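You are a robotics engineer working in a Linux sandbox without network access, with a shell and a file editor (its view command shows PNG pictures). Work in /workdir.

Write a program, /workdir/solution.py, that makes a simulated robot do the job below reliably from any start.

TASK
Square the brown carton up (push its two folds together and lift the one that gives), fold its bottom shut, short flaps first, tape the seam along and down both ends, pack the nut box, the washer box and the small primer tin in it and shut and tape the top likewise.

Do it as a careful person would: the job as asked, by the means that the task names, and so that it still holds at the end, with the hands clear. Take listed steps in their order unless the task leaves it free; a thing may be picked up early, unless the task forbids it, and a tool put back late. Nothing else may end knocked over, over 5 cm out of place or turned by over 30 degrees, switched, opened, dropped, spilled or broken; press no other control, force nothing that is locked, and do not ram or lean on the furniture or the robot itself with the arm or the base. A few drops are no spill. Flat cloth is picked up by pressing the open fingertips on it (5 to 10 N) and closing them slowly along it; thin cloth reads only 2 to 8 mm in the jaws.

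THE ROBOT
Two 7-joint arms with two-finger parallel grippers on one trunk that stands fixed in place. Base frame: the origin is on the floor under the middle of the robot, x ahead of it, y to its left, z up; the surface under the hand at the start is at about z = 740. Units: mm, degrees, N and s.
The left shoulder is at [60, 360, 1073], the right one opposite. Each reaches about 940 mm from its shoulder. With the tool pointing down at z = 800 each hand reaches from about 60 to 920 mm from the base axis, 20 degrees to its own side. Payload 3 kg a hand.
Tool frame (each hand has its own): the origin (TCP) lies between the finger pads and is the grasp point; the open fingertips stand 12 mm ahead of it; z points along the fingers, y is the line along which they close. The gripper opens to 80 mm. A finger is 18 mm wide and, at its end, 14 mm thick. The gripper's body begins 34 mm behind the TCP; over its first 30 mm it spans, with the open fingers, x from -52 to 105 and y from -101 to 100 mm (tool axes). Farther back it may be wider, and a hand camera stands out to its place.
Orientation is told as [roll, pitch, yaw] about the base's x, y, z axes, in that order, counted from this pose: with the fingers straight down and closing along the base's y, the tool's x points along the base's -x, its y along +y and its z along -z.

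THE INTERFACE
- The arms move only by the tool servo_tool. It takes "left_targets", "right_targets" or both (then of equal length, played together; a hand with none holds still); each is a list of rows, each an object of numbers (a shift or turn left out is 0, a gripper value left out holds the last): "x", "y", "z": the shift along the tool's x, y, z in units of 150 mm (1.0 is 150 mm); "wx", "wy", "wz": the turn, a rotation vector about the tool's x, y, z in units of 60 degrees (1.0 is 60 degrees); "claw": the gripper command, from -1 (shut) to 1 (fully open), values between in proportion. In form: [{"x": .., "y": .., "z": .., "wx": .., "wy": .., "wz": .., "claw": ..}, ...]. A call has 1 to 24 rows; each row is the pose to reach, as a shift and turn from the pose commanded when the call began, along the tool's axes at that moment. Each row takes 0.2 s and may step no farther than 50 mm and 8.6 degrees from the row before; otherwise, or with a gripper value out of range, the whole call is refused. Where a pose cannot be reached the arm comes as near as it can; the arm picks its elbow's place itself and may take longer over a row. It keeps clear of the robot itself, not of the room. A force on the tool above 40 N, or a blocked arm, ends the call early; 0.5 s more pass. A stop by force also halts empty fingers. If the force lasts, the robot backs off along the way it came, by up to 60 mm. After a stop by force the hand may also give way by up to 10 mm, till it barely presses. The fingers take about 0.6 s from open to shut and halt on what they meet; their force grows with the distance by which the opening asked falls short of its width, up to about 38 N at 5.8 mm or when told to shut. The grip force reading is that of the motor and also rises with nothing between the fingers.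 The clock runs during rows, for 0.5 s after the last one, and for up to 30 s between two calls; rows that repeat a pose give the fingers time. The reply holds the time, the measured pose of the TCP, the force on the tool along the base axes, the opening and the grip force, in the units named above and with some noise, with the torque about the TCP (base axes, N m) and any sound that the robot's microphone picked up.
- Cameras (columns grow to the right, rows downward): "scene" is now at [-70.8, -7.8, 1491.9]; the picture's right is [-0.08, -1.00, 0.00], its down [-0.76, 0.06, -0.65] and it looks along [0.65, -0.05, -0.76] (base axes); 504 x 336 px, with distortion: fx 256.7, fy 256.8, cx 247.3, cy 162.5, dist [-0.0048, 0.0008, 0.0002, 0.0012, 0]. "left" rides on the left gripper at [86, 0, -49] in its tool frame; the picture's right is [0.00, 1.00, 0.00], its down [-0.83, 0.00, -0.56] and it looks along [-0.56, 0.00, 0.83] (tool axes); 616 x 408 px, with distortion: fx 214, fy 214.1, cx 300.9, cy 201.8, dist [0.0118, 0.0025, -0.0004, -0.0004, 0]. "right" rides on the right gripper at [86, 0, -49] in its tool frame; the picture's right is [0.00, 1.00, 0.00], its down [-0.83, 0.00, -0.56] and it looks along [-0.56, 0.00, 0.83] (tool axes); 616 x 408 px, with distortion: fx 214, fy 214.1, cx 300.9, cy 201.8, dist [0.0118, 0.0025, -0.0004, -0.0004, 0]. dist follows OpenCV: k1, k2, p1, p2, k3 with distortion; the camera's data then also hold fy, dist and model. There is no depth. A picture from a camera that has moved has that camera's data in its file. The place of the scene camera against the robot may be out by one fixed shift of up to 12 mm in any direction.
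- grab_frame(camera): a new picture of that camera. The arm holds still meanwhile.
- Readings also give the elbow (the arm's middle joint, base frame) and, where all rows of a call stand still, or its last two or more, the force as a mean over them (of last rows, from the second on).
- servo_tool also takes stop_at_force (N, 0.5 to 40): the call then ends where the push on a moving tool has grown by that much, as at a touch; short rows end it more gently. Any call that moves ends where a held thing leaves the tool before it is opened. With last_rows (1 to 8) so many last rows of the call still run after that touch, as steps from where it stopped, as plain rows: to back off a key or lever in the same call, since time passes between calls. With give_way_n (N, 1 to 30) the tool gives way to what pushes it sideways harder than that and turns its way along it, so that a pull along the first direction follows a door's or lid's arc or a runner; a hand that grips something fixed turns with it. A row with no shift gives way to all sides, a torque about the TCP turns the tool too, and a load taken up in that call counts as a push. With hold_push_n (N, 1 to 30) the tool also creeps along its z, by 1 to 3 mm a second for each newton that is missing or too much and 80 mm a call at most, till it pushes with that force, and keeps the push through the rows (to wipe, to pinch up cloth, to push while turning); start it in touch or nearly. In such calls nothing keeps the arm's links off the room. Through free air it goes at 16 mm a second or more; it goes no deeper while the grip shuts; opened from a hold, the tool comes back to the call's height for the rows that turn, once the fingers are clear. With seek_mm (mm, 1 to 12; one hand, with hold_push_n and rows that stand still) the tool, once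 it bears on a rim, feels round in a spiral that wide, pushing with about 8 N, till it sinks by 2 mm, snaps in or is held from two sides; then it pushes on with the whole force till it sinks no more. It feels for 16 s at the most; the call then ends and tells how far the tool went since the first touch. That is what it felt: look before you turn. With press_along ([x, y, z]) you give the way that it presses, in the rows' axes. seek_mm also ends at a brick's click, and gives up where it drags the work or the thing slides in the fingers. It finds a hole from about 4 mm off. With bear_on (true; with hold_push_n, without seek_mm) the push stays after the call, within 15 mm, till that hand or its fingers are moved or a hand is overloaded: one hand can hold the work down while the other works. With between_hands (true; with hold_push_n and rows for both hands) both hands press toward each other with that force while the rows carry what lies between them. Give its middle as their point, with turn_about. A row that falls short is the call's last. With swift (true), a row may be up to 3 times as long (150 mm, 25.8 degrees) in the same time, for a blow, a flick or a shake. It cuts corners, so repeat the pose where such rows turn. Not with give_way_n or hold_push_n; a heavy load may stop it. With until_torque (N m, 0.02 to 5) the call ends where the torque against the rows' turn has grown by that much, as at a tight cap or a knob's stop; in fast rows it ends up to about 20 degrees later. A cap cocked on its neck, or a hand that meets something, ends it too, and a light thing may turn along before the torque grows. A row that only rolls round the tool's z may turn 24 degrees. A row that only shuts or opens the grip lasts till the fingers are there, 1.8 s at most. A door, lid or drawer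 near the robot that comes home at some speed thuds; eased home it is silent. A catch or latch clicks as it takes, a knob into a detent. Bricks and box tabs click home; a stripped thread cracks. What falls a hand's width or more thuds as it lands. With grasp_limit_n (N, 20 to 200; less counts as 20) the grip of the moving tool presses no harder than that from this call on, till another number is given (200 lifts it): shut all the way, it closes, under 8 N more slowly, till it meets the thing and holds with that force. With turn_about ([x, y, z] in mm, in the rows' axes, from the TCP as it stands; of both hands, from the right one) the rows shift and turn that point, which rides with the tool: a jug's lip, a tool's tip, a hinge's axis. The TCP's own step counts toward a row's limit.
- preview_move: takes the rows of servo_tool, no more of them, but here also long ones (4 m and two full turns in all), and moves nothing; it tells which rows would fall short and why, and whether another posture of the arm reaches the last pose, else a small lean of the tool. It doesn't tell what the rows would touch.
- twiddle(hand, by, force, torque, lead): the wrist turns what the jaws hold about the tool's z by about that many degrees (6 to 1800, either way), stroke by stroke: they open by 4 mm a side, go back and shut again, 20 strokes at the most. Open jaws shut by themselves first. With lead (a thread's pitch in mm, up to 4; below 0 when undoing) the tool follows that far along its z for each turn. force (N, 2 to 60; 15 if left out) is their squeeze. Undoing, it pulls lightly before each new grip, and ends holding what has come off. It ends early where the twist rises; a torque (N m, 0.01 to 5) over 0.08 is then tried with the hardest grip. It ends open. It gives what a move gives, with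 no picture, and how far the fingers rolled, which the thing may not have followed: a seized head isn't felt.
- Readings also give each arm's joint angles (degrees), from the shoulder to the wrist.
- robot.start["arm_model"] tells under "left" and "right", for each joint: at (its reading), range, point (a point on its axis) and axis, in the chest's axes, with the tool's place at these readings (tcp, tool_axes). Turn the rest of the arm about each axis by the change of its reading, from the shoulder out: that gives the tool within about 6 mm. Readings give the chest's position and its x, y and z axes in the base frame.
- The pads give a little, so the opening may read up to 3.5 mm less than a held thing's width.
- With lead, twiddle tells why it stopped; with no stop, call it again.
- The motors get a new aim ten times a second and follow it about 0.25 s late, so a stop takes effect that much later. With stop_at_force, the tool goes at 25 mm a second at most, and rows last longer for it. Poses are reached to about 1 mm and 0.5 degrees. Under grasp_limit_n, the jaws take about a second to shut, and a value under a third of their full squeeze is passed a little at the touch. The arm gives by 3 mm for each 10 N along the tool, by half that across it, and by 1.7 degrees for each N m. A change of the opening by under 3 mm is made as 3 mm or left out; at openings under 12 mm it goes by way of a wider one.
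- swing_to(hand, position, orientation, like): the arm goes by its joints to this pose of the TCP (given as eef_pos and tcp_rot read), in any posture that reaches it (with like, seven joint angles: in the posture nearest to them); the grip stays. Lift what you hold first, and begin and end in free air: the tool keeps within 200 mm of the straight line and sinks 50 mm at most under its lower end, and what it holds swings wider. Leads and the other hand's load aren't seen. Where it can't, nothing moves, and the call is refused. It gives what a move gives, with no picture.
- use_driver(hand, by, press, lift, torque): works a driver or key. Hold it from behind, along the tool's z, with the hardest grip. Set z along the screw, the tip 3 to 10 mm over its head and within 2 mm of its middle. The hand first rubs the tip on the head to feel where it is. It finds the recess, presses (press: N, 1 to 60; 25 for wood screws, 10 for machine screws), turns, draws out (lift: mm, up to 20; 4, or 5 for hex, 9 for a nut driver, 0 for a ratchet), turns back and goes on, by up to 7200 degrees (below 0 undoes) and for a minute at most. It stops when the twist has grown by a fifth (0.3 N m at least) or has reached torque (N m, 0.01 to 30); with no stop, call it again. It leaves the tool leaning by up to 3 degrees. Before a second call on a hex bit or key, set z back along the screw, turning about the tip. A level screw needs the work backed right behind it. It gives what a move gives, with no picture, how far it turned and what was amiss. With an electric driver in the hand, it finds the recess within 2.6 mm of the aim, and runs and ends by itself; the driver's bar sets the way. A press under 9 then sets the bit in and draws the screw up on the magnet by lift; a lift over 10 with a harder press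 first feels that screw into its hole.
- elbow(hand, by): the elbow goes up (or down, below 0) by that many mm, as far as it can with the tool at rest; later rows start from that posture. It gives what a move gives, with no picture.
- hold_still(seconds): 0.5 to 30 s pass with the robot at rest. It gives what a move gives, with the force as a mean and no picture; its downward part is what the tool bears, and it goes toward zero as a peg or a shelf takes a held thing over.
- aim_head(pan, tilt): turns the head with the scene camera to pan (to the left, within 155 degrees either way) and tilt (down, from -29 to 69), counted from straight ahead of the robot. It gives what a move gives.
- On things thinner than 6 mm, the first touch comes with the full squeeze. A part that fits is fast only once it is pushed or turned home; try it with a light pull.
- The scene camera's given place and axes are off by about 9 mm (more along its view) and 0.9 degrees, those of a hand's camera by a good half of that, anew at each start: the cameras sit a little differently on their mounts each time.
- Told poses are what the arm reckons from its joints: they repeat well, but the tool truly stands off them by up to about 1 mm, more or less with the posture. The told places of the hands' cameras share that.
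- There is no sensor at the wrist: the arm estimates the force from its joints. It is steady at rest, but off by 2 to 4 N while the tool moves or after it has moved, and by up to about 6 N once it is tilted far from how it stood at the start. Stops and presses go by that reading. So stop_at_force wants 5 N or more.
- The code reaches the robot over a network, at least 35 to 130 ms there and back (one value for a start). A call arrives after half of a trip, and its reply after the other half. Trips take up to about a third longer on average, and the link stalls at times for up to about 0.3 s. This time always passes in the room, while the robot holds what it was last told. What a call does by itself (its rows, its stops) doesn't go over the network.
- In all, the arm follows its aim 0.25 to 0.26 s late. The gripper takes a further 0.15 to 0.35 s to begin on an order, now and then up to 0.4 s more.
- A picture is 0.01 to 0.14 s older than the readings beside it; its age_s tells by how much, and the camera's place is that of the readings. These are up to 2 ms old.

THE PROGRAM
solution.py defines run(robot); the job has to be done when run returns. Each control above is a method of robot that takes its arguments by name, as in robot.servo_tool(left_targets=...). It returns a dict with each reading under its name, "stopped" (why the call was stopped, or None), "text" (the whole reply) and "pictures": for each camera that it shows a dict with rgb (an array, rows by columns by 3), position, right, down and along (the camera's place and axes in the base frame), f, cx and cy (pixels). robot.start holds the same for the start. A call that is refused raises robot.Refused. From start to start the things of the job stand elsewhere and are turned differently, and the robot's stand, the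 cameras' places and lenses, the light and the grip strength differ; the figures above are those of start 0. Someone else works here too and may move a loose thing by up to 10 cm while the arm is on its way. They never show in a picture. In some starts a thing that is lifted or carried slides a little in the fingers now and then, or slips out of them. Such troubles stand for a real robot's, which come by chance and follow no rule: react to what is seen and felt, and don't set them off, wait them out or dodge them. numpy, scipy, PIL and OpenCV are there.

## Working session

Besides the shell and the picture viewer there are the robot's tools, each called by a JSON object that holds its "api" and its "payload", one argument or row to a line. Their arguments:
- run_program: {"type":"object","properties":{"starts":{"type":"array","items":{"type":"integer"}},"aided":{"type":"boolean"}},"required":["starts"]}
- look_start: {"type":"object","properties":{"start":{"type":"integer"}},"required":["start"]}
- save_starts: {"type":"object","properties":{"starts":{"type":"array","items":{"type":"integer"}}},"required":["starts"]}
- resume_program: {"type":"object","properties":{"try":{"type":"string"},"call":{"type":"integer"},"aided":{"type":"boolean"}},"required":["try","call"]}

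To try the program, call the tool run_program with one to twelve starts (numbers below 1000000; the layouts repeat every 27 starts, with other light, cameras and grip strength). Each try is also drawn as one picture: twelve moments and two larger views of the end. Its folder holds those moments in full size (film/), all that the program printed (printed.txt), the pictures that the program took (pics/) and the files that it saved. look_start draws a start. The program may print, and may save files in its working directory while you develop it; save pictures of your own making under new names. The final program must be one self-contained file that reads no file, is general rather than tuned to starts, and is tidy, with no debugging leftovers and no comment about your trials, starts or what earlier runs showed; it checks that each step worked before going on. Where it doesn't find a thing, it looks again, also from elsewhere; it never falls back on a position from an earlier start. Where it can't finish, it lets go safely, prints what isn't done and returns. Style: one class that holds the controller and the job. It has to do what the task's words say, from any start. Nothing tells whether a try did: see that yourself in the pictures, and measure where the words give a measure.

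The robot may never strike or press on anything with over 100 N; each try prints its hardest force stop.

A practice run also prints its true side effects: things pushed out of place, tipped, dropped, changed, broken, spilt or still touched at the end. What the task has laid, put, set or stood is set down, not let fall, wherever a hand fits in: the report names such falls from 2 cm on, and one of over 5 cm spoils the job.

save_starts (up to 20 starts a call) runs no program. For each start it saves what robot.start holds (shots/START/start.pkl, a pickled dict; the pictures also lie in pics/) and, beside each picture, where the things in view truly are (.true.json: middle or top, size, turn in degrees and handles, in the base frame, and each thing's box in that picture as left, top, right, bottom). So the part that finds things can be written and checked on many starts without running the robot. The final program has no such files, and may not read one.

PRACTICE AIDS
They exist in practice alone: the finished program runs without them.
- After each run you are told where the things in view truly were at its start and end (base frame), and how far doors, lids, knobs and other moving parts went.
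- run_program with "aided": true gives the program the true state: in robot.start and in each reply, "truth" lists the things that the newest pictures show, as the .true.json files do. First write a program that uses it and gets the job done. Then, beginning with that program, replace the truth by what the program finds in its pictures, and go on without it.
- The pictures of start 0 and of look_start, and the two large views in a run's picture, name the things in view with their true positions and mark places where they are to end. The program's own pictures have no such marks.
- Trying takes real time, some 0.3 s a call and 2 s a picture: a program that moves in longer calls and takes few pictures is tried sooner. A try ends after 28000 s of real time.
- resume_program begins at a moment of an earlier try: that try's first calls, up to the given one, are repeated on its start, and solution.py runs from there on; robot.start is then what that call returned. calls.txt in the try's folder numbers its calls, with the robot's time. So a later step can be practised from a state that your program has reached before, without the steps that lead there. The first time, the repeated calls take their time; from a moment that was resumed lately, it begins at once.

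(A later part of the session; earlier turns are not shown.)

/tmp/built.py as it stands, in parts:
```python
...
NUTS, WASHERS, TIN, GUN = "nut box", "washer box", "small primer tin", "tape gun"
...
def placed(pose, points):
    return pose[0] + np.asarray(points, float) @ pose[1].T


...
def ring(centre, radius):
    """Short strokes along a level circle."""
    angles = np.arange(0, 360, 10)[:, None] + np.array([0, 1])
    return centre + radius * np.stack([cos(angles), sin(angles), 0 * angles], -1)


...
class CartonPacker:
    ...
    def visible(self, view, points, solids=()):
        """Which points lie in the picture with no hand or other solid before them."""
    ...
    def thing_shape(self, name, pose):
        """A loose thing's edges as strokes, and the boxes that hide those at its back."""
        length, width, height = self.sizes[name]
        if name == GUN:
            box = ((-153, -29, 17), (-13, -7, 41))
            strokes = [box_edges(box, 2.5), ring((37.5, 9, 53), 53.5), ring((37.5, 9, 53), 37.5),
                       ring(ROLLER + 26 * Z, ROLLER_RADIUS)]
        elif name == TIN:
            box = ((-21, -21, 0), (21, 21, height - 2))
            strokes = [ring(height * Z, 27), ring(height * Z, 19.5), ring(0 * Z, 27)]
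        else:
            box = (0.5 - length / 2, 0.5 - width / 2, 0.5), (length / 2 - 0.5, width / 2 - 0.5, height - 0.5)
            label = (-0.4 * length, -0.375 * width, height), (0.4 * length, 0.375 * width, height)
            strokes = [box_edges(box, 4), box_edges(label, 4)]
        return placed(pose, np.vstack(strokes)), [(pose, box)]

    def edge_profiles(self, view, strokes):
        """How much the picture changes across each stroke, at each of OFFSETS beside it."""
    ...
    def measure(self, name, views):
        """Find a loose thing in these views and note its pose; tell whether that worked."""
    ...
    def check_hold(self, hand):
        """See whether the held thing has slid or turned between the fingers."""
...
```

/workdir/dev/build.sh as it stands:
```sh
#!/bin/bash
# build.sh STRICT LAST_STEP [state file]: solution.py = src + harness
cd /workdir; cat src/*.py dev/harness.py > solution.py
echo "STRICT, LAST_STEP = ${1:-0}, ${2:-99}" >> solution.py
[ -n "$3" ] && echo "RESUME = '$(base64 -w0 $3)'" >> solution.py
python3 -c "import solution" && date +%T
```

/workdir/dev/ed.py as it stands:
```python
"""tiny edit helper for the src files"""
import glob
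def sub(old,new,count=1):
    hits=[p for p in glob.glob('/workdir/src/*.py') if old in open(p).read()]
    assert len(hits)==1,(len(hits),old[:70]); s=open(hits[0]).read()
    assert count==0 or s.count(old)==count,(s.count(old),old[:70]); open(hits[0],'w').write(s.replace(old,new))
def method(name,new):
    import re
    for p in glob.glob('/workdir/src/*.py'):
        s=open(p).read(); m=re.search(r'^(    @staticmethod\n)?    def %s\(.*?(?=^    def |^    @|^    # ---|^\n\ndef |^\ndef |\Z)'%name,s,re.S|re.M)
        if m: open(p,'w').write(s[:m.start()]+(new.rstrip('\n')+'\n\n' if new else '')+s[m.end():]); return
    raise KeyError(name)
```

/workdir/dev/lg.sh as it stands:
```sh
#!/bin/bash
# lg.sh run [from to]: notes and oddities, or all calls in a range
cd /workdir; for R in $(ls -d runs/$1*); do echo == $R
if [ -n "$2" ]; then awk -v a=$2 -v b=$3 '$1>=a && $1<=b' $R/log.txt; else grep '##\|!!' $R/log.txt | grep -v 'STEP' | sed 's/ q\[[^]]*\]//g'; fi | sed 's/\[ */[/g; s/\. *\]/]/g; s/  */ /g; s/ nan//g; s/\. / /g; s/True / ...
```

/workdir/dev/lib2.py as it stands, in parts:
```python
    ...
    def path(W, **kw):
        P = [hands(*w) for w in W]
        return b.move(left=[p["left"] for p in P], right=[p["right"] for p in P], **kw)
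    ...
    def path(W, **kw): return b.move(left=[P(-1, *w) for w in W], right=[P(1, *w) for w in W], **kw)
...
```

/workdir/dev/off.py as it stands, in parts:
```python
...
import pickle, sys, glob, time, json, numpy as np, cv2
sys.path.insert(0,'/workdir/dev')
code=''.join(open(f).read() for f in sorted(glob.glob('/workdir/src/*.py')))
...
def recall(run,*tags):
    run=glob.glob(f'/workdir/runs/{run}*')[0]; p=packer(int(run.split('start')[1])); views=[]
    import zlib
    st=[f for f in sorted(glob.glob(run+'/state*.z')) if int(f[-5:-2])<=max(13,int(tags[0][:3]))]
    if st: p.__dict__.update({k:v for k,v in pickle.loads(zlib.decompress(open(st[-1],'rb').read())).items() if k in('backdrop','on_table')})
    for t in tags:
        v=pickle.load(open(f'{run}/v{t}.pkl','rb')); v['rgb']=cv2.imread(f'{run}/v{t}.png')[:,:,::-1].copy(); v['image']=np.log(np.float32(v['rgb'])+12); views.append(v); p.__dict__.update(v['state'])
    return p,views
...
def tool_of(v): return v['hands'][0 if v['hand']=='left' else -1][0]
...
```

{"api": "resume_program", "payload": {
  "try": "069_start12",
  "call": 256,
  "aided": true
}}

```text
start 12: the program ran to its end; ended at 689 s after 50 calls; force stops 0; side effects: none; picture: runs/071_start12/film.png
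truly, at the start (base frame, mm): nut box middle [540.0, 126.0, 759.0], turned -112.0 degrees; brown carton inside top [651.0, -181.0, 828.0], turned -137.0 degrees; washer box middle [722.0, 37.0, 756.0], turned -117.0 degrees; small primer tin middle [614.0, 237.0, 760.0], turned 70.0 degrees; brown carton back bottom flap middle [493.0, -260.0, 752.0], turned to 0.0 degrees (shut 90.0, open 0.0); brown carton back wall middle [557.0, -329.0, 752.0], turned to 178.0 degrees (shut 90.0, open 0.0); brown carton right bottom flap middle [470.0, -287.0, 745.0], turned to -0.0 degrees (shut 90.0, open 0.0); brown carton front bottom flap middle [617.0, -145.0, 742.0], turned to 0.0 degrees (shut 90.0, open 0.0); brown carton back top flap middle [621.0, -398.0, 752.0], turned to 0.0 degrees (shut 90.0, open 0.0); brown carton left bottom flap middle [646.0, -124.0, 749.0], turned to 0.0 degrees (shut 90.0, open 0.0); brown carton left wall middle [707.0, -190.0, 749.0], turned to 2.0 degrees (shut 90.0, open 0.0); brown carton front top flap middle [745.0, -282.0, 742.0], turned to 0.0 degrees (shut 90.0, open 0.0); brown carton left top flap middle [768.0, -256.0, 749.0], turned to 0.0 degrees (shut 90.0, open 0.0)
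truly, at the end (base frame, mm): brown carton middle [597.0, -253.0, 792.0], turned -174.0 degrees; red tape gun middle [676.0, -630.0, 769.0], turned -7.0 degrees; brown carton front top flap middle [592.0, -210.0, 843.0], turned to 90.2 degrees (shut 90.0, open 0.0); brown carton right top flap middle [510.0, -174.0, 839.0], turned to 90.0 degrees (shut 90.0, open 0.0); brown carton right wall middle [467.0, -178.0, 792.0], turned to 89.8 degrees (shut 90.0, open 0.0); brown carton back top flap middle [583.0, -123.0, 843.0], turned to 90.3 degrees (shut 90.0, open 0.0)
truly, parts that move: brown carton back bottom flap turns from 90 (shut) to 0 (open) degrees: 0 at the start, 0 to 0 on the way, 0 at the end; brown carton back wall turns from 90 (shut) to 0 (open) degrees: 178 at the start, 90.2 to 178 on the way, 90.2 at the end; brown carton right bottom flap turns from 90 (shut) to 0 (open) degrees: -0 at the start, -0 to -0 on the way, -0 at the end; brown carton front bottom flap turns from 90 (shut) to 0 (open) degrees: 0 at the start, 0 to 90 on the way, 90 at the end; brown carton back top flap turns from 90 (shut) to 0 (open) degrees: 0 at the start, 0 to 90.3 on the way, 90.3 at the end; brown carton left bottom flap turns from 90 (shut) to 0 (open) degrees: 0 at the start, 0 to 89.8 on the way, 89.7 at the end; brown carton left wall turns from 90 (shut) to 0 (open) degrees: 2 at the start, 2 to 89.8 on the way, 89.8 at the end; brown carton front top flap turns from 90 (shut) to 0 (open) degrees: 0 at the start, 0 to 90.3 on the way, 90.2 at the end
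All done.
```

View /tmp/o.png

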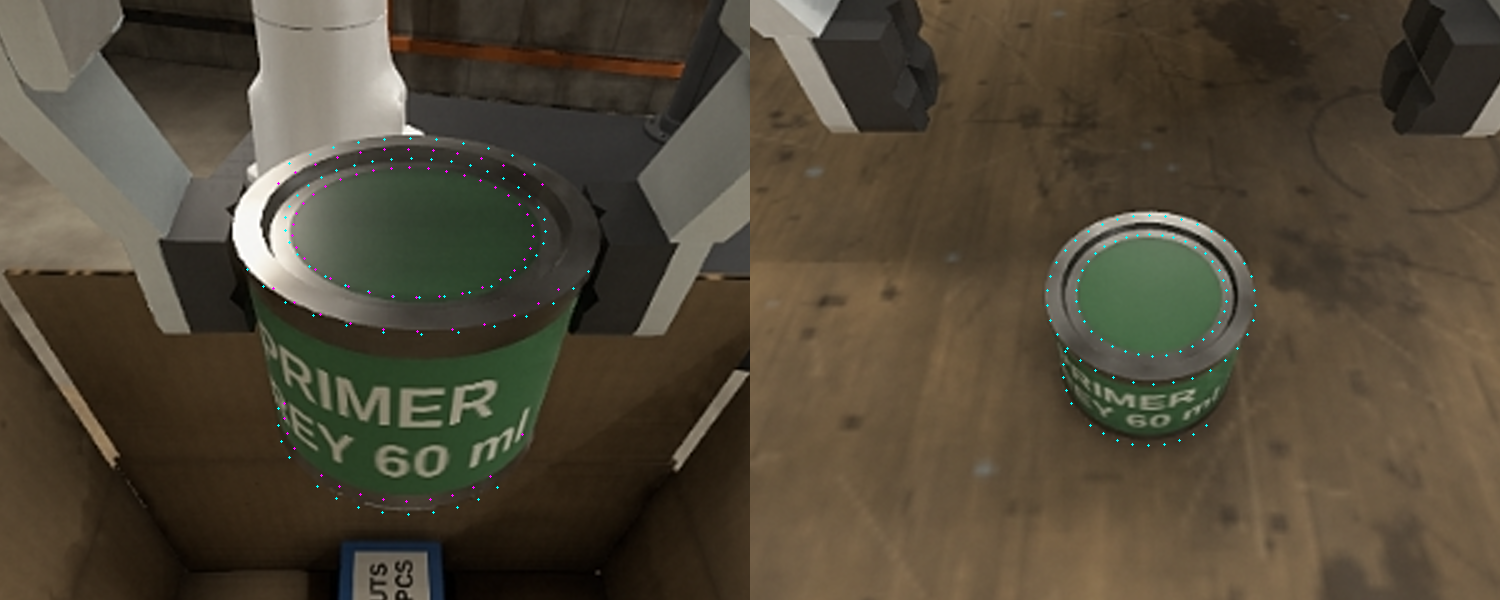

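```bash
cd /workdir && W=200 dev/lg.sh 071; cat > /tmp/t.py <<'E'
import sys; sys.path.insert(0,'/workdir/dev')
from off import *
p,(v,)=recall('069','213l')
(name,(origin,axes)),(place,tool)=p.held['left'],tool_of(v)
pose=(place+tool@origin,tool@axes)
p2,(w,)=recall('069','205l'); t=[t for t in w['truth'] if 'tin' in t['name']][0]; p2.measure(TIN,[w]); print(p2.things[TIN][0],t['centre'])
for P,V,po in ((p,v,pose),(p2,w,p2.things[TIN])):
    res=[]
    for h in [*np.arange(33,42,0.5),0,1,2,3,4]:
        for r in np.arange(16,29,0.25):
            st=placed(po,ring(h*Z,r)); seen=P.visible(V,st[:,0],[(po,((-21,-21,0),(21,21,32)))])
            pr=P.edge_profiles(V,st[seen])[0]; res.append((pr[:,100].mean().round(2),h,r))
    res.sort(reverse=True); out=[]
    for a in res:
        if all(abs(a[1]-b[1])>1.6 or abs(a[2]-b[2])>1.1 for b in out): out.append(a)
    print(np.array(out[:7]).T)
E
python3 /tmp/t.py
```

```text
== runs/071_start12
262 measure tape gun m1.00 e0.40 [675 -628.4 -7.2] err [-0 0.6 -0.2] tilt 0
267 measure tape gun m0.85 e0.38 [675.7 -629.1 -7.3] err [0.7 -0.1 -0.3] tilt 0
275 hold tape gun e0.46 n70 [1.4 -0.1 0.1 0]
279 extra 0
288 extra 0
290 652s run_gun<tape_seam R[373 -184 940] F[-5.1 0.1 -7.5] o22 g24 !! heard: snap
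301 measure tape gun m0.66 e0.38 [676.6 -629.8 -7.5] err [0.6 0.2 -0.5] tilt 0
305 carton e0.20 e0.20 n565 [588.2 -166.3 4.8 91.1 90.7 89.9 82.5 94.6] drift [0.2 -0.7 -0.2] err [0.2 0.2 -1.2 1.1 0.5 -0.1 -7.8 4.6] 1s
305 tape 27 [15 15 15 15 15 16 16 16 16 16 16 16 16 15 15 15 14 14 15 17 17 16 16 17 17 17 16]
[615.35 237.52 740.  ] [614.0, 237.0, 760.0]Traceback (most recent call last):
  File "/tmp/t.py", line 12, in <module>
    pr=P.edge_profiles(V,st[seen])[0]; res.append((pr[:,100].mean().round(2),h,r))
       ~~~~~~~~~~~~~~~^^^^^^^^^^^^
  File "/tmp/built.py", line 550, in edge_profiles
    shades = np.mean([cv2.remap(view["image"], np.float32(line + k * along[:, None]), None,
                      ~~~~~~~~~^^^^^^^^^^^^^^^^^^^^^^^^^^^^^^^^^^^^^^^^^^^^^^^^^^^^^^^^^^^^
                                cv2.INTER_LINEAR, borderMode=cv2.BORDER_REPLICATE)
                                ^^^^^^^^^^^^^^^^^^^^^^^^^^^^^^^^^^^^^^^^^^^^^^^^^^
cv2.error: OpenCV(4.12.0) /io/opencv/modules/imgproc/src/imgwarp.cpp:1703: error: (-215:Assertion failed) !_map1.empty() in function 'remap'
```

View /workdir/runs/071_start12/film.png

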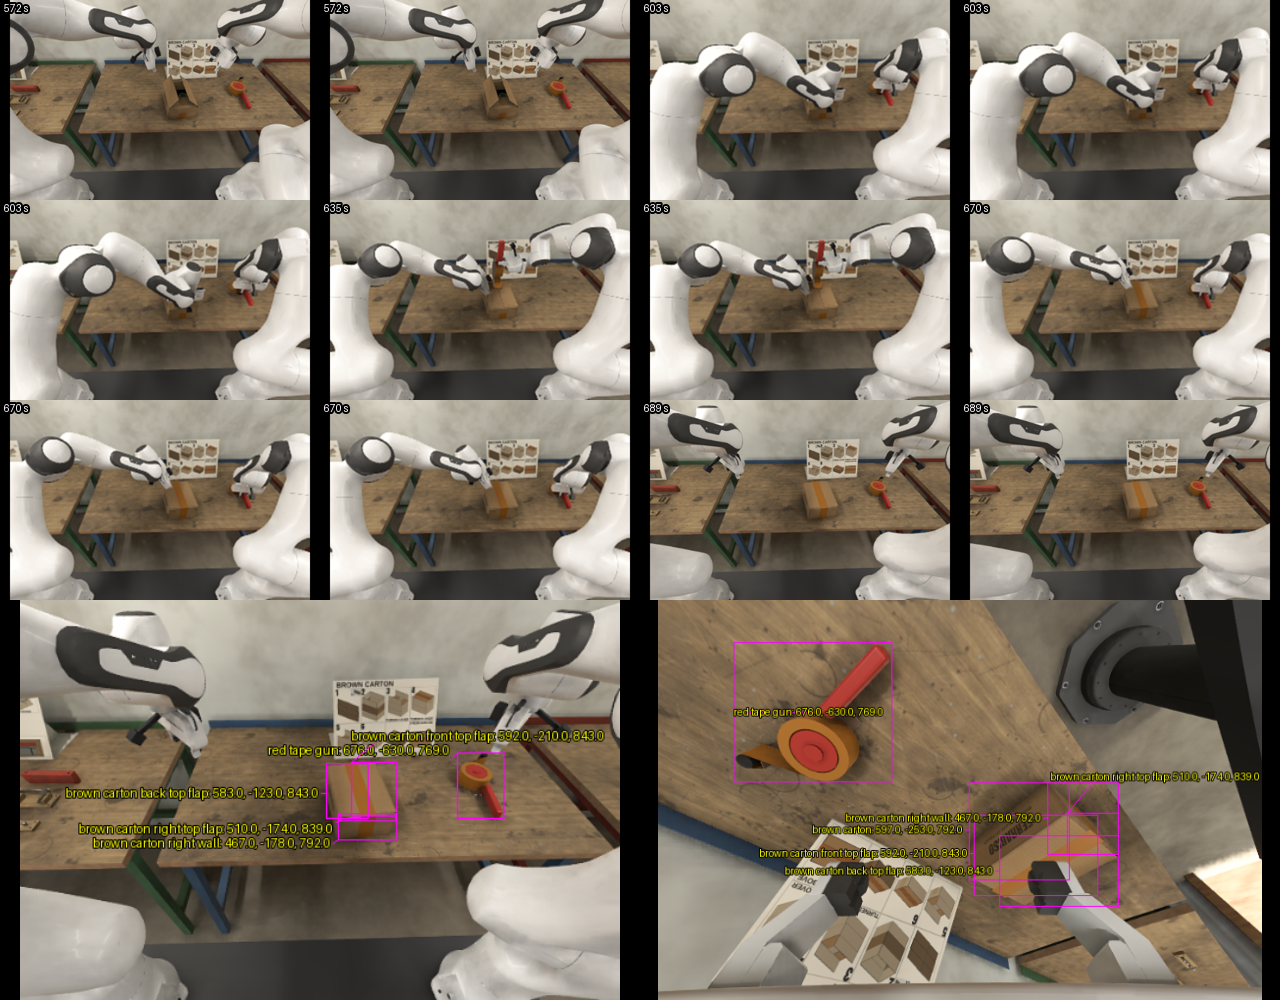

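```bash
cd /workdir && sed -i 's/^            pr=P.edge/            if seen.sum()<6: continue\n            pr=P.edge/' /tmp/t.py && python3 /tmp/t.py
```

```text
[615.35 237.52 740.  ] [614.0, 237.0, 760.0]
[[ 0.8   0.78  0.77  0.76  0.75  0.73  0.72]
 [ 3.   40.5   0.   39.    1.    4.   35.5 ]
 [25.   27.   26.   19.   24.   26.25 26.25]]
[[ 0.86  0.83  0.82  0.77  0.76  0.75  0.75]
 [40.5   0.   38.5   4.   40.   38.5   2.  ]
 [27.25 24.75 19.   24.   23.   28.   25.5 ]]
```

```bash
cd /workdir && python3 - <<'E'
import sys; sys.path.insert(0,'dev')
from ed import *
sub('[ring(height * Z, 27), ring(height * Z, 19.5), ring(0 * Z, 27)]','[ring(40.5 * Z, 27), ring(40.5 * Z, 22.5), ring(39 * Z, 19), ring(0 * Z, 25.5)]')
E
cat > /tmp/t.py <<'E'
import sys; sys.path.insert(0,'/workdir/dev')
from off import *
p,(v,)=recall('069','213l')
p.pose=lambda h:tool_of(v); p.look=lambda h:v
f=p.fit
def fit(*a): r=f(*a); print(r[0].mean().round(2),r[1]); return r
p.fit=fit; p.check_hold('left')
p2,(w,)=recall('069','205l'); t=[t for t in w['truth'] if 'tin' in t['name']][0]; p2.measure(TIN,[w]); print(p2.things[TIN][0],t['centre'])
E
python3 /tmp/t.py; dev/build.sh 0 99
```

```text
0.3 [ 0.79 -0.14 -0.54  0.46]
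0.31 [ 0.95 -0.03 -0.65  0.49]
0.31 [ 0.69 -0.03 -0.48  0.47]
0.31 [ 0.69 -0.03 -0.49  0.38]
0.13 [ 3.74  0.78  1.09 -9.14]
0.3 [ 0.76 -0.09 -0.46  0.5 ]
[615.38 238.03 740.  ] [614.0, 237.0, 760.0]
10:23:34
```

{"api": "run_program", "payload": {
  "starts": [6,14,19,26],
  "aided": true
}}

```text
start 6: the program ran to its end; ended at 739 s after 335 calls; force stops 1, the hardest at 40 N; side effects: none; picture: runs/072_start6/film.png
truly, at the start (base frame, mm): brown carton middle [597.0, -196.0, 742.0], turned -75.0 degrees; nut box middle [475.0, 95.0, 759.0], turned -86.0 degrees; brown carton inside top [554.0, -207.0, 828.0], turned -75.0 degrees; washer box middle [745.0, 122.0, 756.0], turned 1.0 degrees; small primer tin middle [546.0, 265.0, 760.0], turned 28.0 degrees; brown carton back bottom flap middle [550.0, -384.0, 752.0], turned to 0.0 degrees (shut 90.0, open 0.0); brown carton back wall middle [641.0, -360.0, 752.0], turned to 178.0 degrees (shut 90.0, open 0.0); brown carton front bottom flap middle [507.0, -220.0, 742.0], turned to 0.0 degrees (shut 90.0, open 0.0); brown carton back top flap middle [732.0, -336.0, 752.0], turned to 0.0 degrees (shut 90.0, open 0.0); brown carton left bottom flap middle [501.0, -185.0, 749.0], turned to 0.0 degrees (shut 90.0, open 0.0); brown carton left wall middle [588.0, -162.0, 749.0], turned to 2.0 degrees (shut 90.0, open 0.0); red tape gun middle [599.0, -646.0, 769.0], turned 1.0 degrees; brown carton front top flap middle [688.0, -171.0, 742.0], turned to 0.0 degrees (shut 90.0, open 0.0); brown carton left top flap middle [675.0, -139.0, 749.0], turned to 0.0 degrees (shut 90.0, open 0.0)
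truly, at the end (base frame, mm): brown carton middle [575.0, -274.0, 792.0], turned -174.0 degrees; red tape gun middle [602.0, -645.0, 769.0], turned 1.0 degrees; brown carton front top flap middle [570.0, -231.0, 843.0], turned to 90.2 degrees (shut 90.0, open 0.0); brown carton right top flap middle [487.0, -197.0, 839.0], turned to 90.0 degrees (shut 90.0, open 0.0); brown carton right wall middle [444.0, -201.0, 792.0], turned to 89.8 degrees (shut 90.0, open 0.0); brown carton back top flap middle [560.0, -145.0, 843.0], turned to 90.3 degrees (shut 90.0, open 0.0)
truly, parts that move: brown carton back bottom flap turns from 90 (shut) to 0 (open) degrees: 0 at the start, -0.4 to 90.3 on the way, 90 at the end; brown carton back wall turns from 90 (shut) to 0 (open) degrees: 178 at the start, 47.9 to 178 on the way, 90.2 at the end; brown carton front bottom flap turns from 90 (shut) to 0 (open) degrees: 0 at the start, -0.2 to 90.3 on the way, 90 at the end; brown carton back top flap turns from 90 (shut) to 0 (open) degrees: 0 at the start, -0.2 to 90.3 on the way, 90.3 at the end; brown carton left bottom flap turns from 90 (shut) to 0 (open) degrees: 0 at the start, 0 to 120.4 on the way, 89.7 at the end; brown carton left wall turns from 90 (shut) to 0 (open) degrees: 2 at the start, 2 to 132.1 on the way, 89.8 at the end; brown carton front top flap turns from 90 (shut) to 0 (open) degrees: 0 at the start, -0.1 to 90.3 on the way, 90.2 at the end; brown carton left top flap turns from 90 (shut) to 0 (open) degrees: 0 at the start, 0 to 121.1 on the way, 90 at the end
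Trying to square the carton up: stopped in row 7 (left hand): the force on the tool passed its limit at 40 N (the readings are from after the stop); the commanded pose is now the measured one.
Trying to tape the top: the tape gun slipped out of the fingers.
All done.

start 14: the program ran to its end; ended at 733 s after 319 calls; force stops 0; side effects: none; picture: runs/072_start14/film.png
truly, at the start (base frame, mm): brown carton middle [564.0, -328.0, 742.0], turned -89.0 degrees; nut box middle [592.0, -44.0, 759.0], turned -27.0 degrees; brown carton inside top [519.0, -329.0, 828.0], turned -89.0 degrees; washer box middle [752.0, -22.0, 756.0], turned 132.0 degrees; small primer tin middle [658.0, 90.0, 760.0], turned 85.0 degrees; brown carton left bottom flap middle [473.0, -295.0, 749.0], turned to 0.0 degrees (shut 90.0, open 0.0); brown carton front bottom flap middle [470.0, -330.0, 742.0], turned to 0.0 degrees (shut 90.0, open 0.0); brown carton left wall middle [563.0, -293.0, 749.0], turned to 2.0 degrees (shut 90.0, open 0.0); brown carton back bottom flap middle [474.0, -500.0, 752.0], turned to 0.0 degrees (shut 90.0, open 0.0); brown carton back wall middle [568.0, -498.0, 752.0], turned to 178.0 degrees (shut 90.0, open 0.0); brown carton left top flap middle [653.0, -291.0, 749.0], turned to 0.0 degrees (shut 90.0, open 0.0); brown carton front top flap middle [658.0, -326.0, 742.0], turned to 0.0 degrees (shut 90.0, open 0.0); brown carton back top flap middle [662.0, -496.0, 752.0], turned to 0.0 degrees (shut 90.0, open 0.0)
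truly, at the end (base frame, mm): brown carton middle [572.0, -276.0, 792.0], turned -174.0 degrees; brown carton front top flap middle [568.0, -233.0, 843.0], turned to 90.2 degrees (shut 90.0, open 0.0); brown carton right top flap middle [485.0, -198.0, 839.0], turned to 90.0 degrees (shut 90.0, open 0.0); brown carton right wall middle [442.0, -202.0, 792.0], turned to 89.8 degrees (shut 90.0, open 0.0); brown carton back top flap middle [558.0, -146.0, 843.0], turned to 90.3 degrees (shut 90.0, open 0.0)
truly, parts that move: brown carton left bottom flap turns from 90 (shut) to 0 (open) degrees: 0 at the start, 0 to 119.7 on the way, 89.7 at the end; brown carton front bottom flap turns from 90 (shut) to 0 (open) degrees: 0 at the start, -0.3 to 90.3 on the way, 90 at the end; brown carton left wall turns from 90 (shut) to 0 (open) degrees: 2 at the start, 2 to 132.1 on the way, 89.8 at the end; brown carton back bottom flap turns from 90 (shut) to 0 (open) degrees: 0 at the start, -0.2 to 90.3 on the way, 90 at the end; brown carton back wall turns from 90 (shut) to 0 (open) degrees: 178 at the start, 47.9 to 178 on the way, 90.2 at the end; brown carton left top flap turns from 90 (shut) to 0 (open) degrees: 0 at the start, 0 to 120.2 on the way, 90 at the end; brown carton front top flap turns from 90 (shut) to 0 (open) degrees: 0 at the start, -0.1 to 90.3 on the way, 90.2 at the end; brown carton back top flap turns from 90 (shut) to 0 (open) degrees: 0 at the start, -0.3 to 90.3 on the way, 90.3 at the end
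Trying to bring the nut box within reach: the nut box slipped out of the fingers.
All done.

start 19: the program ran to its end; ended at 682 s after 304 calls; force stops 0; side effects: none; picture: runs/072_start19/film.png
truly, at the start (base frame, mm): brown carton middle [657.0, -100.0, 742.0], turned -87.0 degrees; nut box middle [849.0, 208.0, 759.0], turned -55.0 degrees; brown carton inside top [612.0, -102.0, 828.0], turned -87.0 degrees; washer box middle [744.0, 196.0, 756.0], turned 83.0 degrees; small primer tin middle [648.0, 152.0, 760.0], turned -53.0 degrees; brown carton back bottom flap middle [572.0, -274.0, 752.0], turned to 0.0 degrees (shut 90.0, open 0.0); brown carton back wall middle [666.0, -269.0, 752.0], turned to 178.0 degrees (shut 90.0, open 0.0); brown carton front bottom flap middle [563.0, -105.0, 742.0], turned to 0.0 degrees (shut 90.0, open 0.0); brown carton left bottom flap middle [565.0, -69.0, 749.0], turned to 0.0 degrees (shut 90.0, open 0.0); brown carton left wall middle [655.0, -64.0, 749.0], turned to 2.0 degrees (shut 90.0, open 0.0); brown carton back top flap middle [760.0, -264.0, 752.0], turned to 0.0 degrees (shut 90.0, open 0.0); brown carton front top flap middle [751.0, -94.0, 742.0], turned to 0.0 degrees (shut 90.0, open 0.0); brown carton left top flap middle [745.0, -60.0, 749.0], turned to 0.0 degrees (shut 90.0, open 0.0)
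truly, at the end (base frame, mm): brown carton middle [658.0, -226.0, 792.0], turned 178.0 degrees; red tape gun middle [759.0, -588.0, 769.0], turned 24.0 degrees; brown carton front top flap middle [659.0, -183.0, 843.0], turned to 90.1 degrees (shut 90.0, open 0.0); brown carton right top flap middle [582.0, -137.0, 839.0], turned to 89.8 degrees (shut 90.0, open 0.0)
truly, parts that move: brown carton back bottom flap turns from 90 (shut) to 0 (open) degrees: 0 at the start, -0.2 to 90.3 on the way, 90 at the end; brown carton back wall turns from 90 (shut) to 0 (open) degrees: 178 at the start, 48.1 to 178 on the way, 90.1 at the end; brown carton front bottom flap turns from 90 (shut) to 0 (open) degrees: 0 at the start, -0.2 to 90.3 on the way, 90 at the end; brown carton left bottom flap turns from 90 (shut) to 0 (open) degrees: 0 at the start, 0 to 119.7 on the way, 89.7 at the end; brown carton left wall turns from 90 (shut) to 0 (open) degrees: 2 at the start, 2 to 131.9 on the way, 89.9 at the end; brown carton back top flap turns from 90 (shut) to 0 (open) degrees: 0 at the start, 0 to 90.1 on the way, 90.1 at the end; brown carton front top flap turns from 90 (shut) to 0 (open) degrees: 0 at the start, -0.1 to 90.1 on the way, 90.1 at the end; brown carton left top flap turns from 90 (shut) to 0 (open) degrees: 0 at the start, 0 to 120.3 on the way, 89.8 at the end
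All done.

start 26: the program ran to its end; ended at 755 s after 319 calls; force stops 0; side effects: none; picture: runs/072_start26/film.png
truly, at the start (base frame, mm): brown carton middle [624.0, -239.0, 742.0], turned -108.0 degrees; nut box middle [594.0, 92.0, 759.0], turned 67.0 degrees; brown carton inside top [581.0, -225.0, 828.0], turned -108.0 degrees; washer box middle [849.0, -66.0, 756.0], turned 1.0 degrees; small primer tin middle [648.0, -56.0, 760.0], turned 69.0 degrees; brown carton back bottom flap middle [482.0, -371.0, 752.0], turned to 0.0 degrees (shut 90.0, open 0.0); brown carton back wall middle [571.0, -401.0, 752.0], turned to 178.0 degrees (shut 90.0, open 0.0); brown carton right bottom flap middle [474.0, -406.0, 745.0], turned to -0.0 degrees (shut 90.0, open 0.0); brown carton back top flap middle [660.0, -430.0, 752.0], turned to 0.0 degrees (shut 90.0, open 0.0); brown carton front bottom flap middle [535.0, -210.0, 742.0], turned to 0.0 degrees (shut 90.0, open 0.0); brown carton left bottom flap middle [549.0, -178.0, 749.0], turned to 0.0 degrees (shut 90.0, open 0.0); brown carton left wall middle [635.0, -206.0, 749.0], turned to 2.0 degrees (shut 90.0, open 0.0); brown carton front top flap middle [713.0, -269.0, 742.0], turned to 0.0 degrees (shut 90.0, open 0.0); brown carton left top flap middle [720.0, -234.0, 749.0], turned to 0.0 degrees (shut 90.0, open 0.0); red tape gun middle [641.0, -684.0, 769.0], turned 3.0 degrees
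truly, at the end (base frame, mm): brown carton middle [620.0, -241.0, 792.0], turned -178.0 degrees; red tape gun middle [642.0, -686.0, 769.0], turned 3.0 degrees; brown carton front top flap middle [619.0, -198.0, 843.0], turned to 90.2 degrees (shut 90.0, open 0.0); brown carton right top flap middle [539.0, -157.0, 839.0], turned to 90.0 degrees (shut 90.0, open 0.0); brown carton right wall middle [496.0, -158.0, 792.0], turned to 89.9 degrees (shut 90.0, open 0.0)
truly, parts that move: brown carton back bottom flap turns from 90 (shut) to 0 (open) degrees: 0 at the start, -0.2 to 90.3 on the way, 90 at the end; brown carton back wall turns from 90 (shut) to 0 (open) degrees: 178 at the start, 47.3 to 178 on the way, 90.1 at the end; brown carton right bottom flap turns from 90 (shut) to 0 (open) degrees: -0 at the start, -0 to 124.1 on the way, 89.9 at the end; brown carton back top flap turns from 90 (shut) to 0 (open) degrees: 0 at the start, -0.1 to 90.3 on the way, 90.3 at the end; brown carton front bottom flap turns from 90 (shut) to 0 (open) degrees: 0 at the start, -0.1 to 90.3 on the way, 90 at the end; brown carton left bottom flap turns from 90 (shut) to 0 (open) degrees: 0 at the start, 0 to 116 on the way, 89.7 at the end; brown carton left wall turns from 90 (shut) to 0 (open) degrees: 2 at the start, 2 to 132.7 on the way, 89.9 at the end; brown carton front top flap turns from 90 (shut) to 0 (open) degrees: 0 at the start, -0.4 to 90.3 on the way, 90.2 at the end
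All done.
```

```bash
cd /workdir && cat > dev/odd.py <<'E'
"""only what is unusual in a run's log"""
import sys,re,glob,numpy as np
for R in sorted(glob.glob(f'/workdir/runs/{sys.argv[1]}*')):
    print('==',R.split('/')[-1]); grips=set(); low={}
    for l in open(R+'/log.txt'):
        l=re.sub(r' q\[[^]]*\]','',l); l=re.sub(r'\[ +','[',re.sub(r' +',' ',l)).strip(); show=False
        arr=[np.array([float(x) for x in a.split()]) for a in re.findall(r'\[([-0-9. nae+]+)\]',l)]
        e=[float(x) for x in re.findall(r' e(-?0\.\d+)',l)]
        if '!!' in l: show=not l.endswith('!! heard: snap')
        elif '## carton' in l: show='False' in l or min(e)<0.17 or np.nanmax(np.abs(np.r_[arr[2][:4],0]))>3 or np.abs(arr[1]).max()>12
        elif '## measure' in l: m=float(re.search(r' m(\S+) e',l)[1]); show='False' in l or e[0]<0.2 or m<0.55 or (len(arr)>1 and np.abs(arr[1]).max()>3)
        elif '## confirm' in l: show=e[0]<0.15 or np.abs(arr[0]).max()>3
        elif '## hold' in l: show=e[0]<0.25 or np.abs(arr[0]).max()>2.5
        elif '## tape' in l: show=not arr or len(arr[0])<24 or arr[0].min()<9
        elif '## share' in l: show=float(l.split()[-1])<0.022
        elif '## extra' in l: show=float(l.split()[-1])>0
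        elif '##' in l: show='STEP' not in l
        if 'grip<pick R' in l and ' o22' in l or 'grip<pick R' in l and ' o21' in l: grips.add(l.split()[-1])
        if show: print(l.replace('## ','').replace(' nan','').replace('. ',' ')[:int(sys.argv[2]) if len(sys.argv)>2 else 230])
    print('grip',*grips)
E
python3 dev/odd.py 072
```

```text
== 072_start14
21 67s travel<put_down L[633 177 835] F[-1.6 -0.2 1.9] o46 g0 !! stopped in row 20 (left hand): the held thing left the tool; the commanded pose is now the measured one
21 RECOVER
132 hold tape gun e0.38 n70 [-4.5 0.9 1.9 0.9]
137 extra 1.5
148 extra 3
288 hold tape gun e0.39 n69 [-6 0.7 1.8 0.9]
302 extra 1.5
grip g36
== 072_start19
115 hold tape gun e0.12 n93 [-4.7 -0.6 9.2 13.8]
121 extra 3
132 extra 3
195 hold washer box e0.44 n107 [-3.3 0.7 0.8 -1.4]
211 hold small primer tin e0.17 n105 [-3.2 0.5 18.6 20.3]
273 hold tape gun e0.14 n93 [-6.5 -1 7.9 15.3]
278 extra 1.5
288 extra 1.5
grip g29
== 072_start26
131 hold tape gun e0.43 n72 [-2.8 -0.6 -0.2 -0.2]
209 hold washer box e0.46 n107 [-3.1 0.3 0.6 -1.3]
287 hold tape gun e0.44 n70 [-3.7 -0.6 -0.3 -0.7]
302 extra 3
grip g34
== 072_start6
48 111s square_up L[552 -39 754] F[0 2.3 2.4] o50 g0 R[568 -434 768] F[0.1 2.3 -0.6] o80 g0 !! stopped in row 7 (left hand): the force on the tool passed its limit at 40 N (the readings are from after the stop); the commanded pose
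48 RECOVER
58 confirm e0.16 n532 [-3.6 0.2 -0 ] err [-3.4 -0 0 0.6]
133 hold tape gun e0.40 n75 [-3.1 -0.6 1.2 0.3]
287 hold tape gun e0.41 n74 [-3.8 -0.9 2.5 -0 ]
307 684s travel<put_down R[562 -654 860] F[-0.8 2.5 0.1] o0 g22 !! stopped in row 14 (right hand): the held thing left the tool; the commanded pose is now the measured one
307 RECOVER
grip g31
```

```bash
cd /workdir && W=210 dev/lg.sh 072_start6 36 62 | sed 's/ q\[[^]]*\]//g' ; W=190 dev/lg.sh 072_start6 303 326 | sed 's/ q\[[^]]*\]//g'
```

```text
== runs/072_start6
36 94s slide_flat L[494 -156 774] F[-0.4 -0.1 1.5] o60 g0 R[677 -417 774] F[0.5 1.9 1.1] o60 g0 
37 96s slide_flat L[493 -156 762] F[-3.5 4.3 11.6] o60 g0 R[677 -417 765] F[-3.3 2 17.3] o60 g0 
38 98s slide_flat L[466 -116 762] F[3.2 0.2 9.3] o60 g1 R[588 -412 765] F[6 -3.2 15.8] o59 g0 
39 100s slide_flat L[463 -114 809] F[1.5 0.2 -0.6] o60 g0 R[583 -410 808] F[-0.6 1.1 0.4] o60 g0 
40 102s travel<inspect L[558 -101 961] F[1 1.6 1.1] o80 g0 R[558 -420 960] F[0.6 1.1 -0.3] o80 g0 
42 carton e0.22 e0.22 n690 [557.3 -175.8 -87.7 2.6 0 0 0 0] drift [2.1 0.1 0.3] err [0.3 0.2 0.3 0.6] 0s
42 STEP 5 square the carton up 10:32:34
43 106s travel<square_up L[552 -37 828] F[-0.8 0.7 0.7] o80 g0 R[568 -437 843] F[0.3 2 0.9] o80 g0 
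45 confirm e0.16 n533 [1.1 -0.1 -0.2] err [1.4 0.1 0.1 0.6]
46 108s grip<square_up L[552 -37 828] F[-0.9 0.5 0.8] o50 g0 
47 109s square_up L[552 -37 773] F[-0.7 0.2 -1] o50 g0 R[568 -437 788] F[1 1.4 0.5] o80 g0 
48 111s square_up L[552 -39 754] F[0 2.3 2.4] o50 g0 R[568 -434 768] F[0.1 2.3 -0.6] o80 g0 !! stopped in row 7 (left hand): the force on the tool passed its
48 RECOVER
49 112s grip<recover L[552 -39 754] F[0.6 1.4 0.8] o75 g0 
50 114s recover L[552 -33 818] F[0.1 -0.4 0.3] o75 g0 
51 115s grip<recover R[568 -435 768] F[-0.3 2 -0.6] o80 g0 
52 116s recover R[568 -442 832] F[0.5 1.5 -1.9] o80 g0 
53 120s travel<inspect L[561 -100 960] F[0.9 0.5 -2.1] o80 g0 R[560 -420 960] F[0 1.9 0] o80 g0 
55 carton e0.22 e0.22 n688 [557.2 -176.2 -88 2.6 0 0 0 0] drift [-0.1 -0.4 -0.2] err [0.2 -0.2 0 0.6] 0s
56 124s travel<square_up L[553 -38 828] F[-0.5 1.5 0.6] o80 g0 R[567 -437 843] F[0 0.6 0] o80 g0 
58 confirm e0.16 n532 [-3.6 0.2 -0] err [-3.4 -0 0 0.6]
59 126s grip<square_up L[552 -38 828] F[-0.2 1.7 0.3] o50 g0 
60 127s square_up L[552 -38 773] F[-0.2 0.4 1] o50 g0 R[566 -437 788] F[0.2 2.4 0.1] o80 g0 
61 129s square_up L[556 -47 754] F[-1.7 21 7.1] o50 g0 R[566 -429 769] F[0.2 -20.4 -0.3] o80 g0 
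62 134s square_up L[554 -91 754] F[1.4 4 -0.2] o50 g0 R[566 -393 902] F[0.5 -3.2 1.2] o80 g0 
== runs/072_start6
303 672s run_gun<tape_seam R[318 -215 937] F[0.6 4.9 -4.5] o22 g31 
304 675s run_gun<tape_seam R[315 -366 998] F[-0.4 4.9 -5.3] o22 g31 
305 676s run_gun<tape_seam L[607 -122 912] F[-0.2 -0.1 -1.3] o76 g0 
306 680s travel<put_down R[461 -537 924] F[-1.5 5 -4.1] o22 g31 
307 684s travel<put_down R[562 -654 860] F[-0.8 2.5 0.1] o0 g22 !! stopped in row 14 (right hand): the held thing left the tool; the commanded pose is now the measu
307 RECOVER
308 685s grip<recover L[607 -122 912] F[-0.1 1.8 -0.8] o80 g0 
309 686s recover L[604 -98 970] F[0.3 2 -1.2] o80 g0 
310 688s grip<recover R[562 -653 860] F[-1 2.3 0] o25 g0 
311 690s recover R[563 -655 926] F[-0.3 1.1 -0.4] o25 g0 
312 measure tape gun m0.91 e0.33 [604.8 -639 11.4] err [-1.2 2 0.4] tilt 0
313 697s travel<inspect L[563 -28 996] F[1.4 0.6 2.2] o80 g0 R[563 -349 997] F[-1 2.2 -1] o80 g0 
315 carton e0.24 e0.24 n458 [564.1 -187.9 6.4 89.4 80.8 90.3 80.8 89.1] drift [0.9 -0.1 0.1] err [-0.9 0.1 0.4 -1.2 -9.4 0.3 -9.5 -0.9] 1s
316 701s travel<seam_taped L[389 -62 945] F[0 -1.9 0.6] o80 g0 R[738 -313 944] F[-1.3 2.9 0.7] o80 g0 
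318 carton e0.18 e0.18 n608 [562.6 -187.4 6 90.8 90.2 92.3 81.8 87.1] drift [-1.5 0.5 -0.3] err [-2.4 0.6 0 0.2 0 2.3 -8.5 -2.9] 1s
318 tape 27 [16 16 16 16 16 16 16 17 16 17 16 16 16 15 15 15 15 15 15 17 17 17 18 12 12 13 14]
319 707s travel<pick R[578 -663 839] F[0.8 1.8 -0.3] o80 g0 
320 measure tape gun m0.86 e0.35 [605 -639.6 11.1] err [-1 1.4 0.1] tilt 0
321 712s pick<tape_seam R[578 -665 800] F[0.1 1.5 0.4] o45 g0 
322 713s pick<tape_seam R[578 -664 770] F[0.1 1.1 0.8] o45 g0 
323 715s grip<pick R[578 -664 769] F[-1.1 2.8 3.5] o22 g31 
324 716s pick<tape_seam R[578 -664 799] F[0.2 1 -4.6] o22 g31 
325 718s travel<put_down R[570 -663 854] F[0 1.7 -5.4] o22 g31 
326 720s lower<put_down R[570 -663 786] F[-0.9 0.6 -2.1] o22 g31 
```

```bash
cd /workdir && for r in 072_start14 072_start19 072_start26 059_start12; do grep ' square_up' runs/$r/log.txt | head -4 | sed 's/ q\[[^]]*\]//g; s/  */ /g' | cut -c1-170; done;  W=190 dev/lg.sh 072_start14 17 36 | sed 's/ q\[[^]]*\]//g'
```

```text
58 129s square_up L[580 -33 773] F[-0.7 -0.6 1.2] o50 g0 R[ 593 -432 788] F[0.6 1.3 1.4] o80 g0 
59 131s square_up L[584 -42 754] F[-1.9 23.9 6.5] o50 g0 R[ 592 -424 769] F[ 0.9 -21.2 0.9] o80 g0 
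60 136s square_up L[583 -85 754] F[-2.3 4.7 0.6] o50 g0 R[ 592 -388 902] F[ 0. -2.4 1.5] o80 g0 
61 139s square_up L[582 -49 763] F[-1.4 2.8 2.8] o50 g0 R[ 589 -295 928] F[-4.1 0. 13.3] o80 g0 
44 98s square_up L[683 56 772] F[-1. 0.2 -0.6] o50 g0 R[ 698 -344 788] F[-0.4 -0.6 -1.3] o80 g0 
45 101s square_up L[686 47 753] F[-0.7 19.8 3.3] o50 g0 R[ 697 -335 768] F[ 0.7 -20.1 -2.7] o80 g0 
46 105s square_up L[685 4 753] F[-0.5 3.9 -1.1] o50 g0 R[ 696 -299 902] F[-1. -4.9 -0.7] o80 g0 
47 108s square_up L[684 40 763] F[-1.4 4.6 2.3] o50 g0 R[ 693 -207 929] F[-2.8 -7.4 11.9] o80 g0 
60 142s square_up L[610 -38 773] F[-0.7 3.9 0.8] o50 g0 R[ 622 -437 788] F[ 1.5 -0.1 -0.3] o80 g0 
61 144s square_up L[613 -47 753] F[-3.4 24.7 7.4] o50 g1 R[ 622 -429 769] F[ 0.7 -22.4 0. ] o80 g0 
62 149s square_up L[611 -90 753] F[ 1. 10.6 0. ] o50 g0 R[ 621 -394 903] F[ 0.9 -6.1 1.6] o80 g0 
63 152s square_up L[610 -54 763] F[-3. 5.6 1.8] o50 g0 R[ 618 -302 929] F[-3.2 -5.4 14.2] o80 g0 
== runs/072_start14
17 57s pick<bring_near L[592 -44 801] F[-1.9 -0.3 2.1] o76 g0 
18 58s pick<bring_near L[592 -44 771] F[-1.5 0.4 0.8] o76 g0 
19 60s grip<pick L[592 -44 771] F[-1.8 1.4 2.8] o51 g24 
20 62s pick<bring_near L[592 -44 801] F[-0.4 0.3 -2.2] o51 g24 
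21 67s travel<put_down L[633 177 835] F[-1.6 -0.2 1.9] o46 g0 !! stopped in row 20 (left hand): the held thing left the tool; the commanded pose is now the measured o
21 RECOVER
22 68s grip<recover L[633 177 835] F[-1.7 -0.3 1.9] o71 g0 
23 70s recover L[634 177 900] F[-1.5 0.4 0.2] o71 g0 
24 71s grip<recover R[520 -500 1070] F[1.7 1.3 0.3] o80 g0 
25 72s recover R[520 -500 1135] F[2.2 0.7 1.2] o80 g0 
26 measure nut box m0.98 e0.34 [632.5 177.2 170.4] err [-0.5 0.2 -0.6] tilt 0
27 77s travel<inspect L[567 -253 960] F[-1.5 0.9 1] o80 g0 R[567 -572 960] F[0.4 2.1 0.4] o80 g0 
29 carton e0.26 e0.26 n746 [564.3 -328.5 -88.5 2.2 0 0 0 0] drift [-0.9 -0.7 0.2] err [0.3 -0.5 0.5 0.2] 0s
29 STEP 2 bring the washer box within reach 10:32:12
30 80s travel<park R[520 -500 1070] F[-0.5 0.7 -1.1] o80 g0 
31 84s travel<pick L[752 -20 835] F[-1.7 1.6 1.8] o80 g0 
32 measure washer box m0.97 e0.36 [752.6 -22.3 132.2] err [0.6 -0.3 0.2] tilt 0
33 86s pick<bring_near L[752 -22 795] F[-1.8 0.2 2.6] o72 g0 
34 88s pick<bring_near L[752 -22 765] F[-1.2 -0.5 2.5] o72 g0 
35 90s grip<pick L[752 -23 765] F[-0.5 0.4 2.1] o50 g23 
36 91s pick<bring_near L[753 -22 795] F[-1.6 0.2 -0.7] o49 g21 
```

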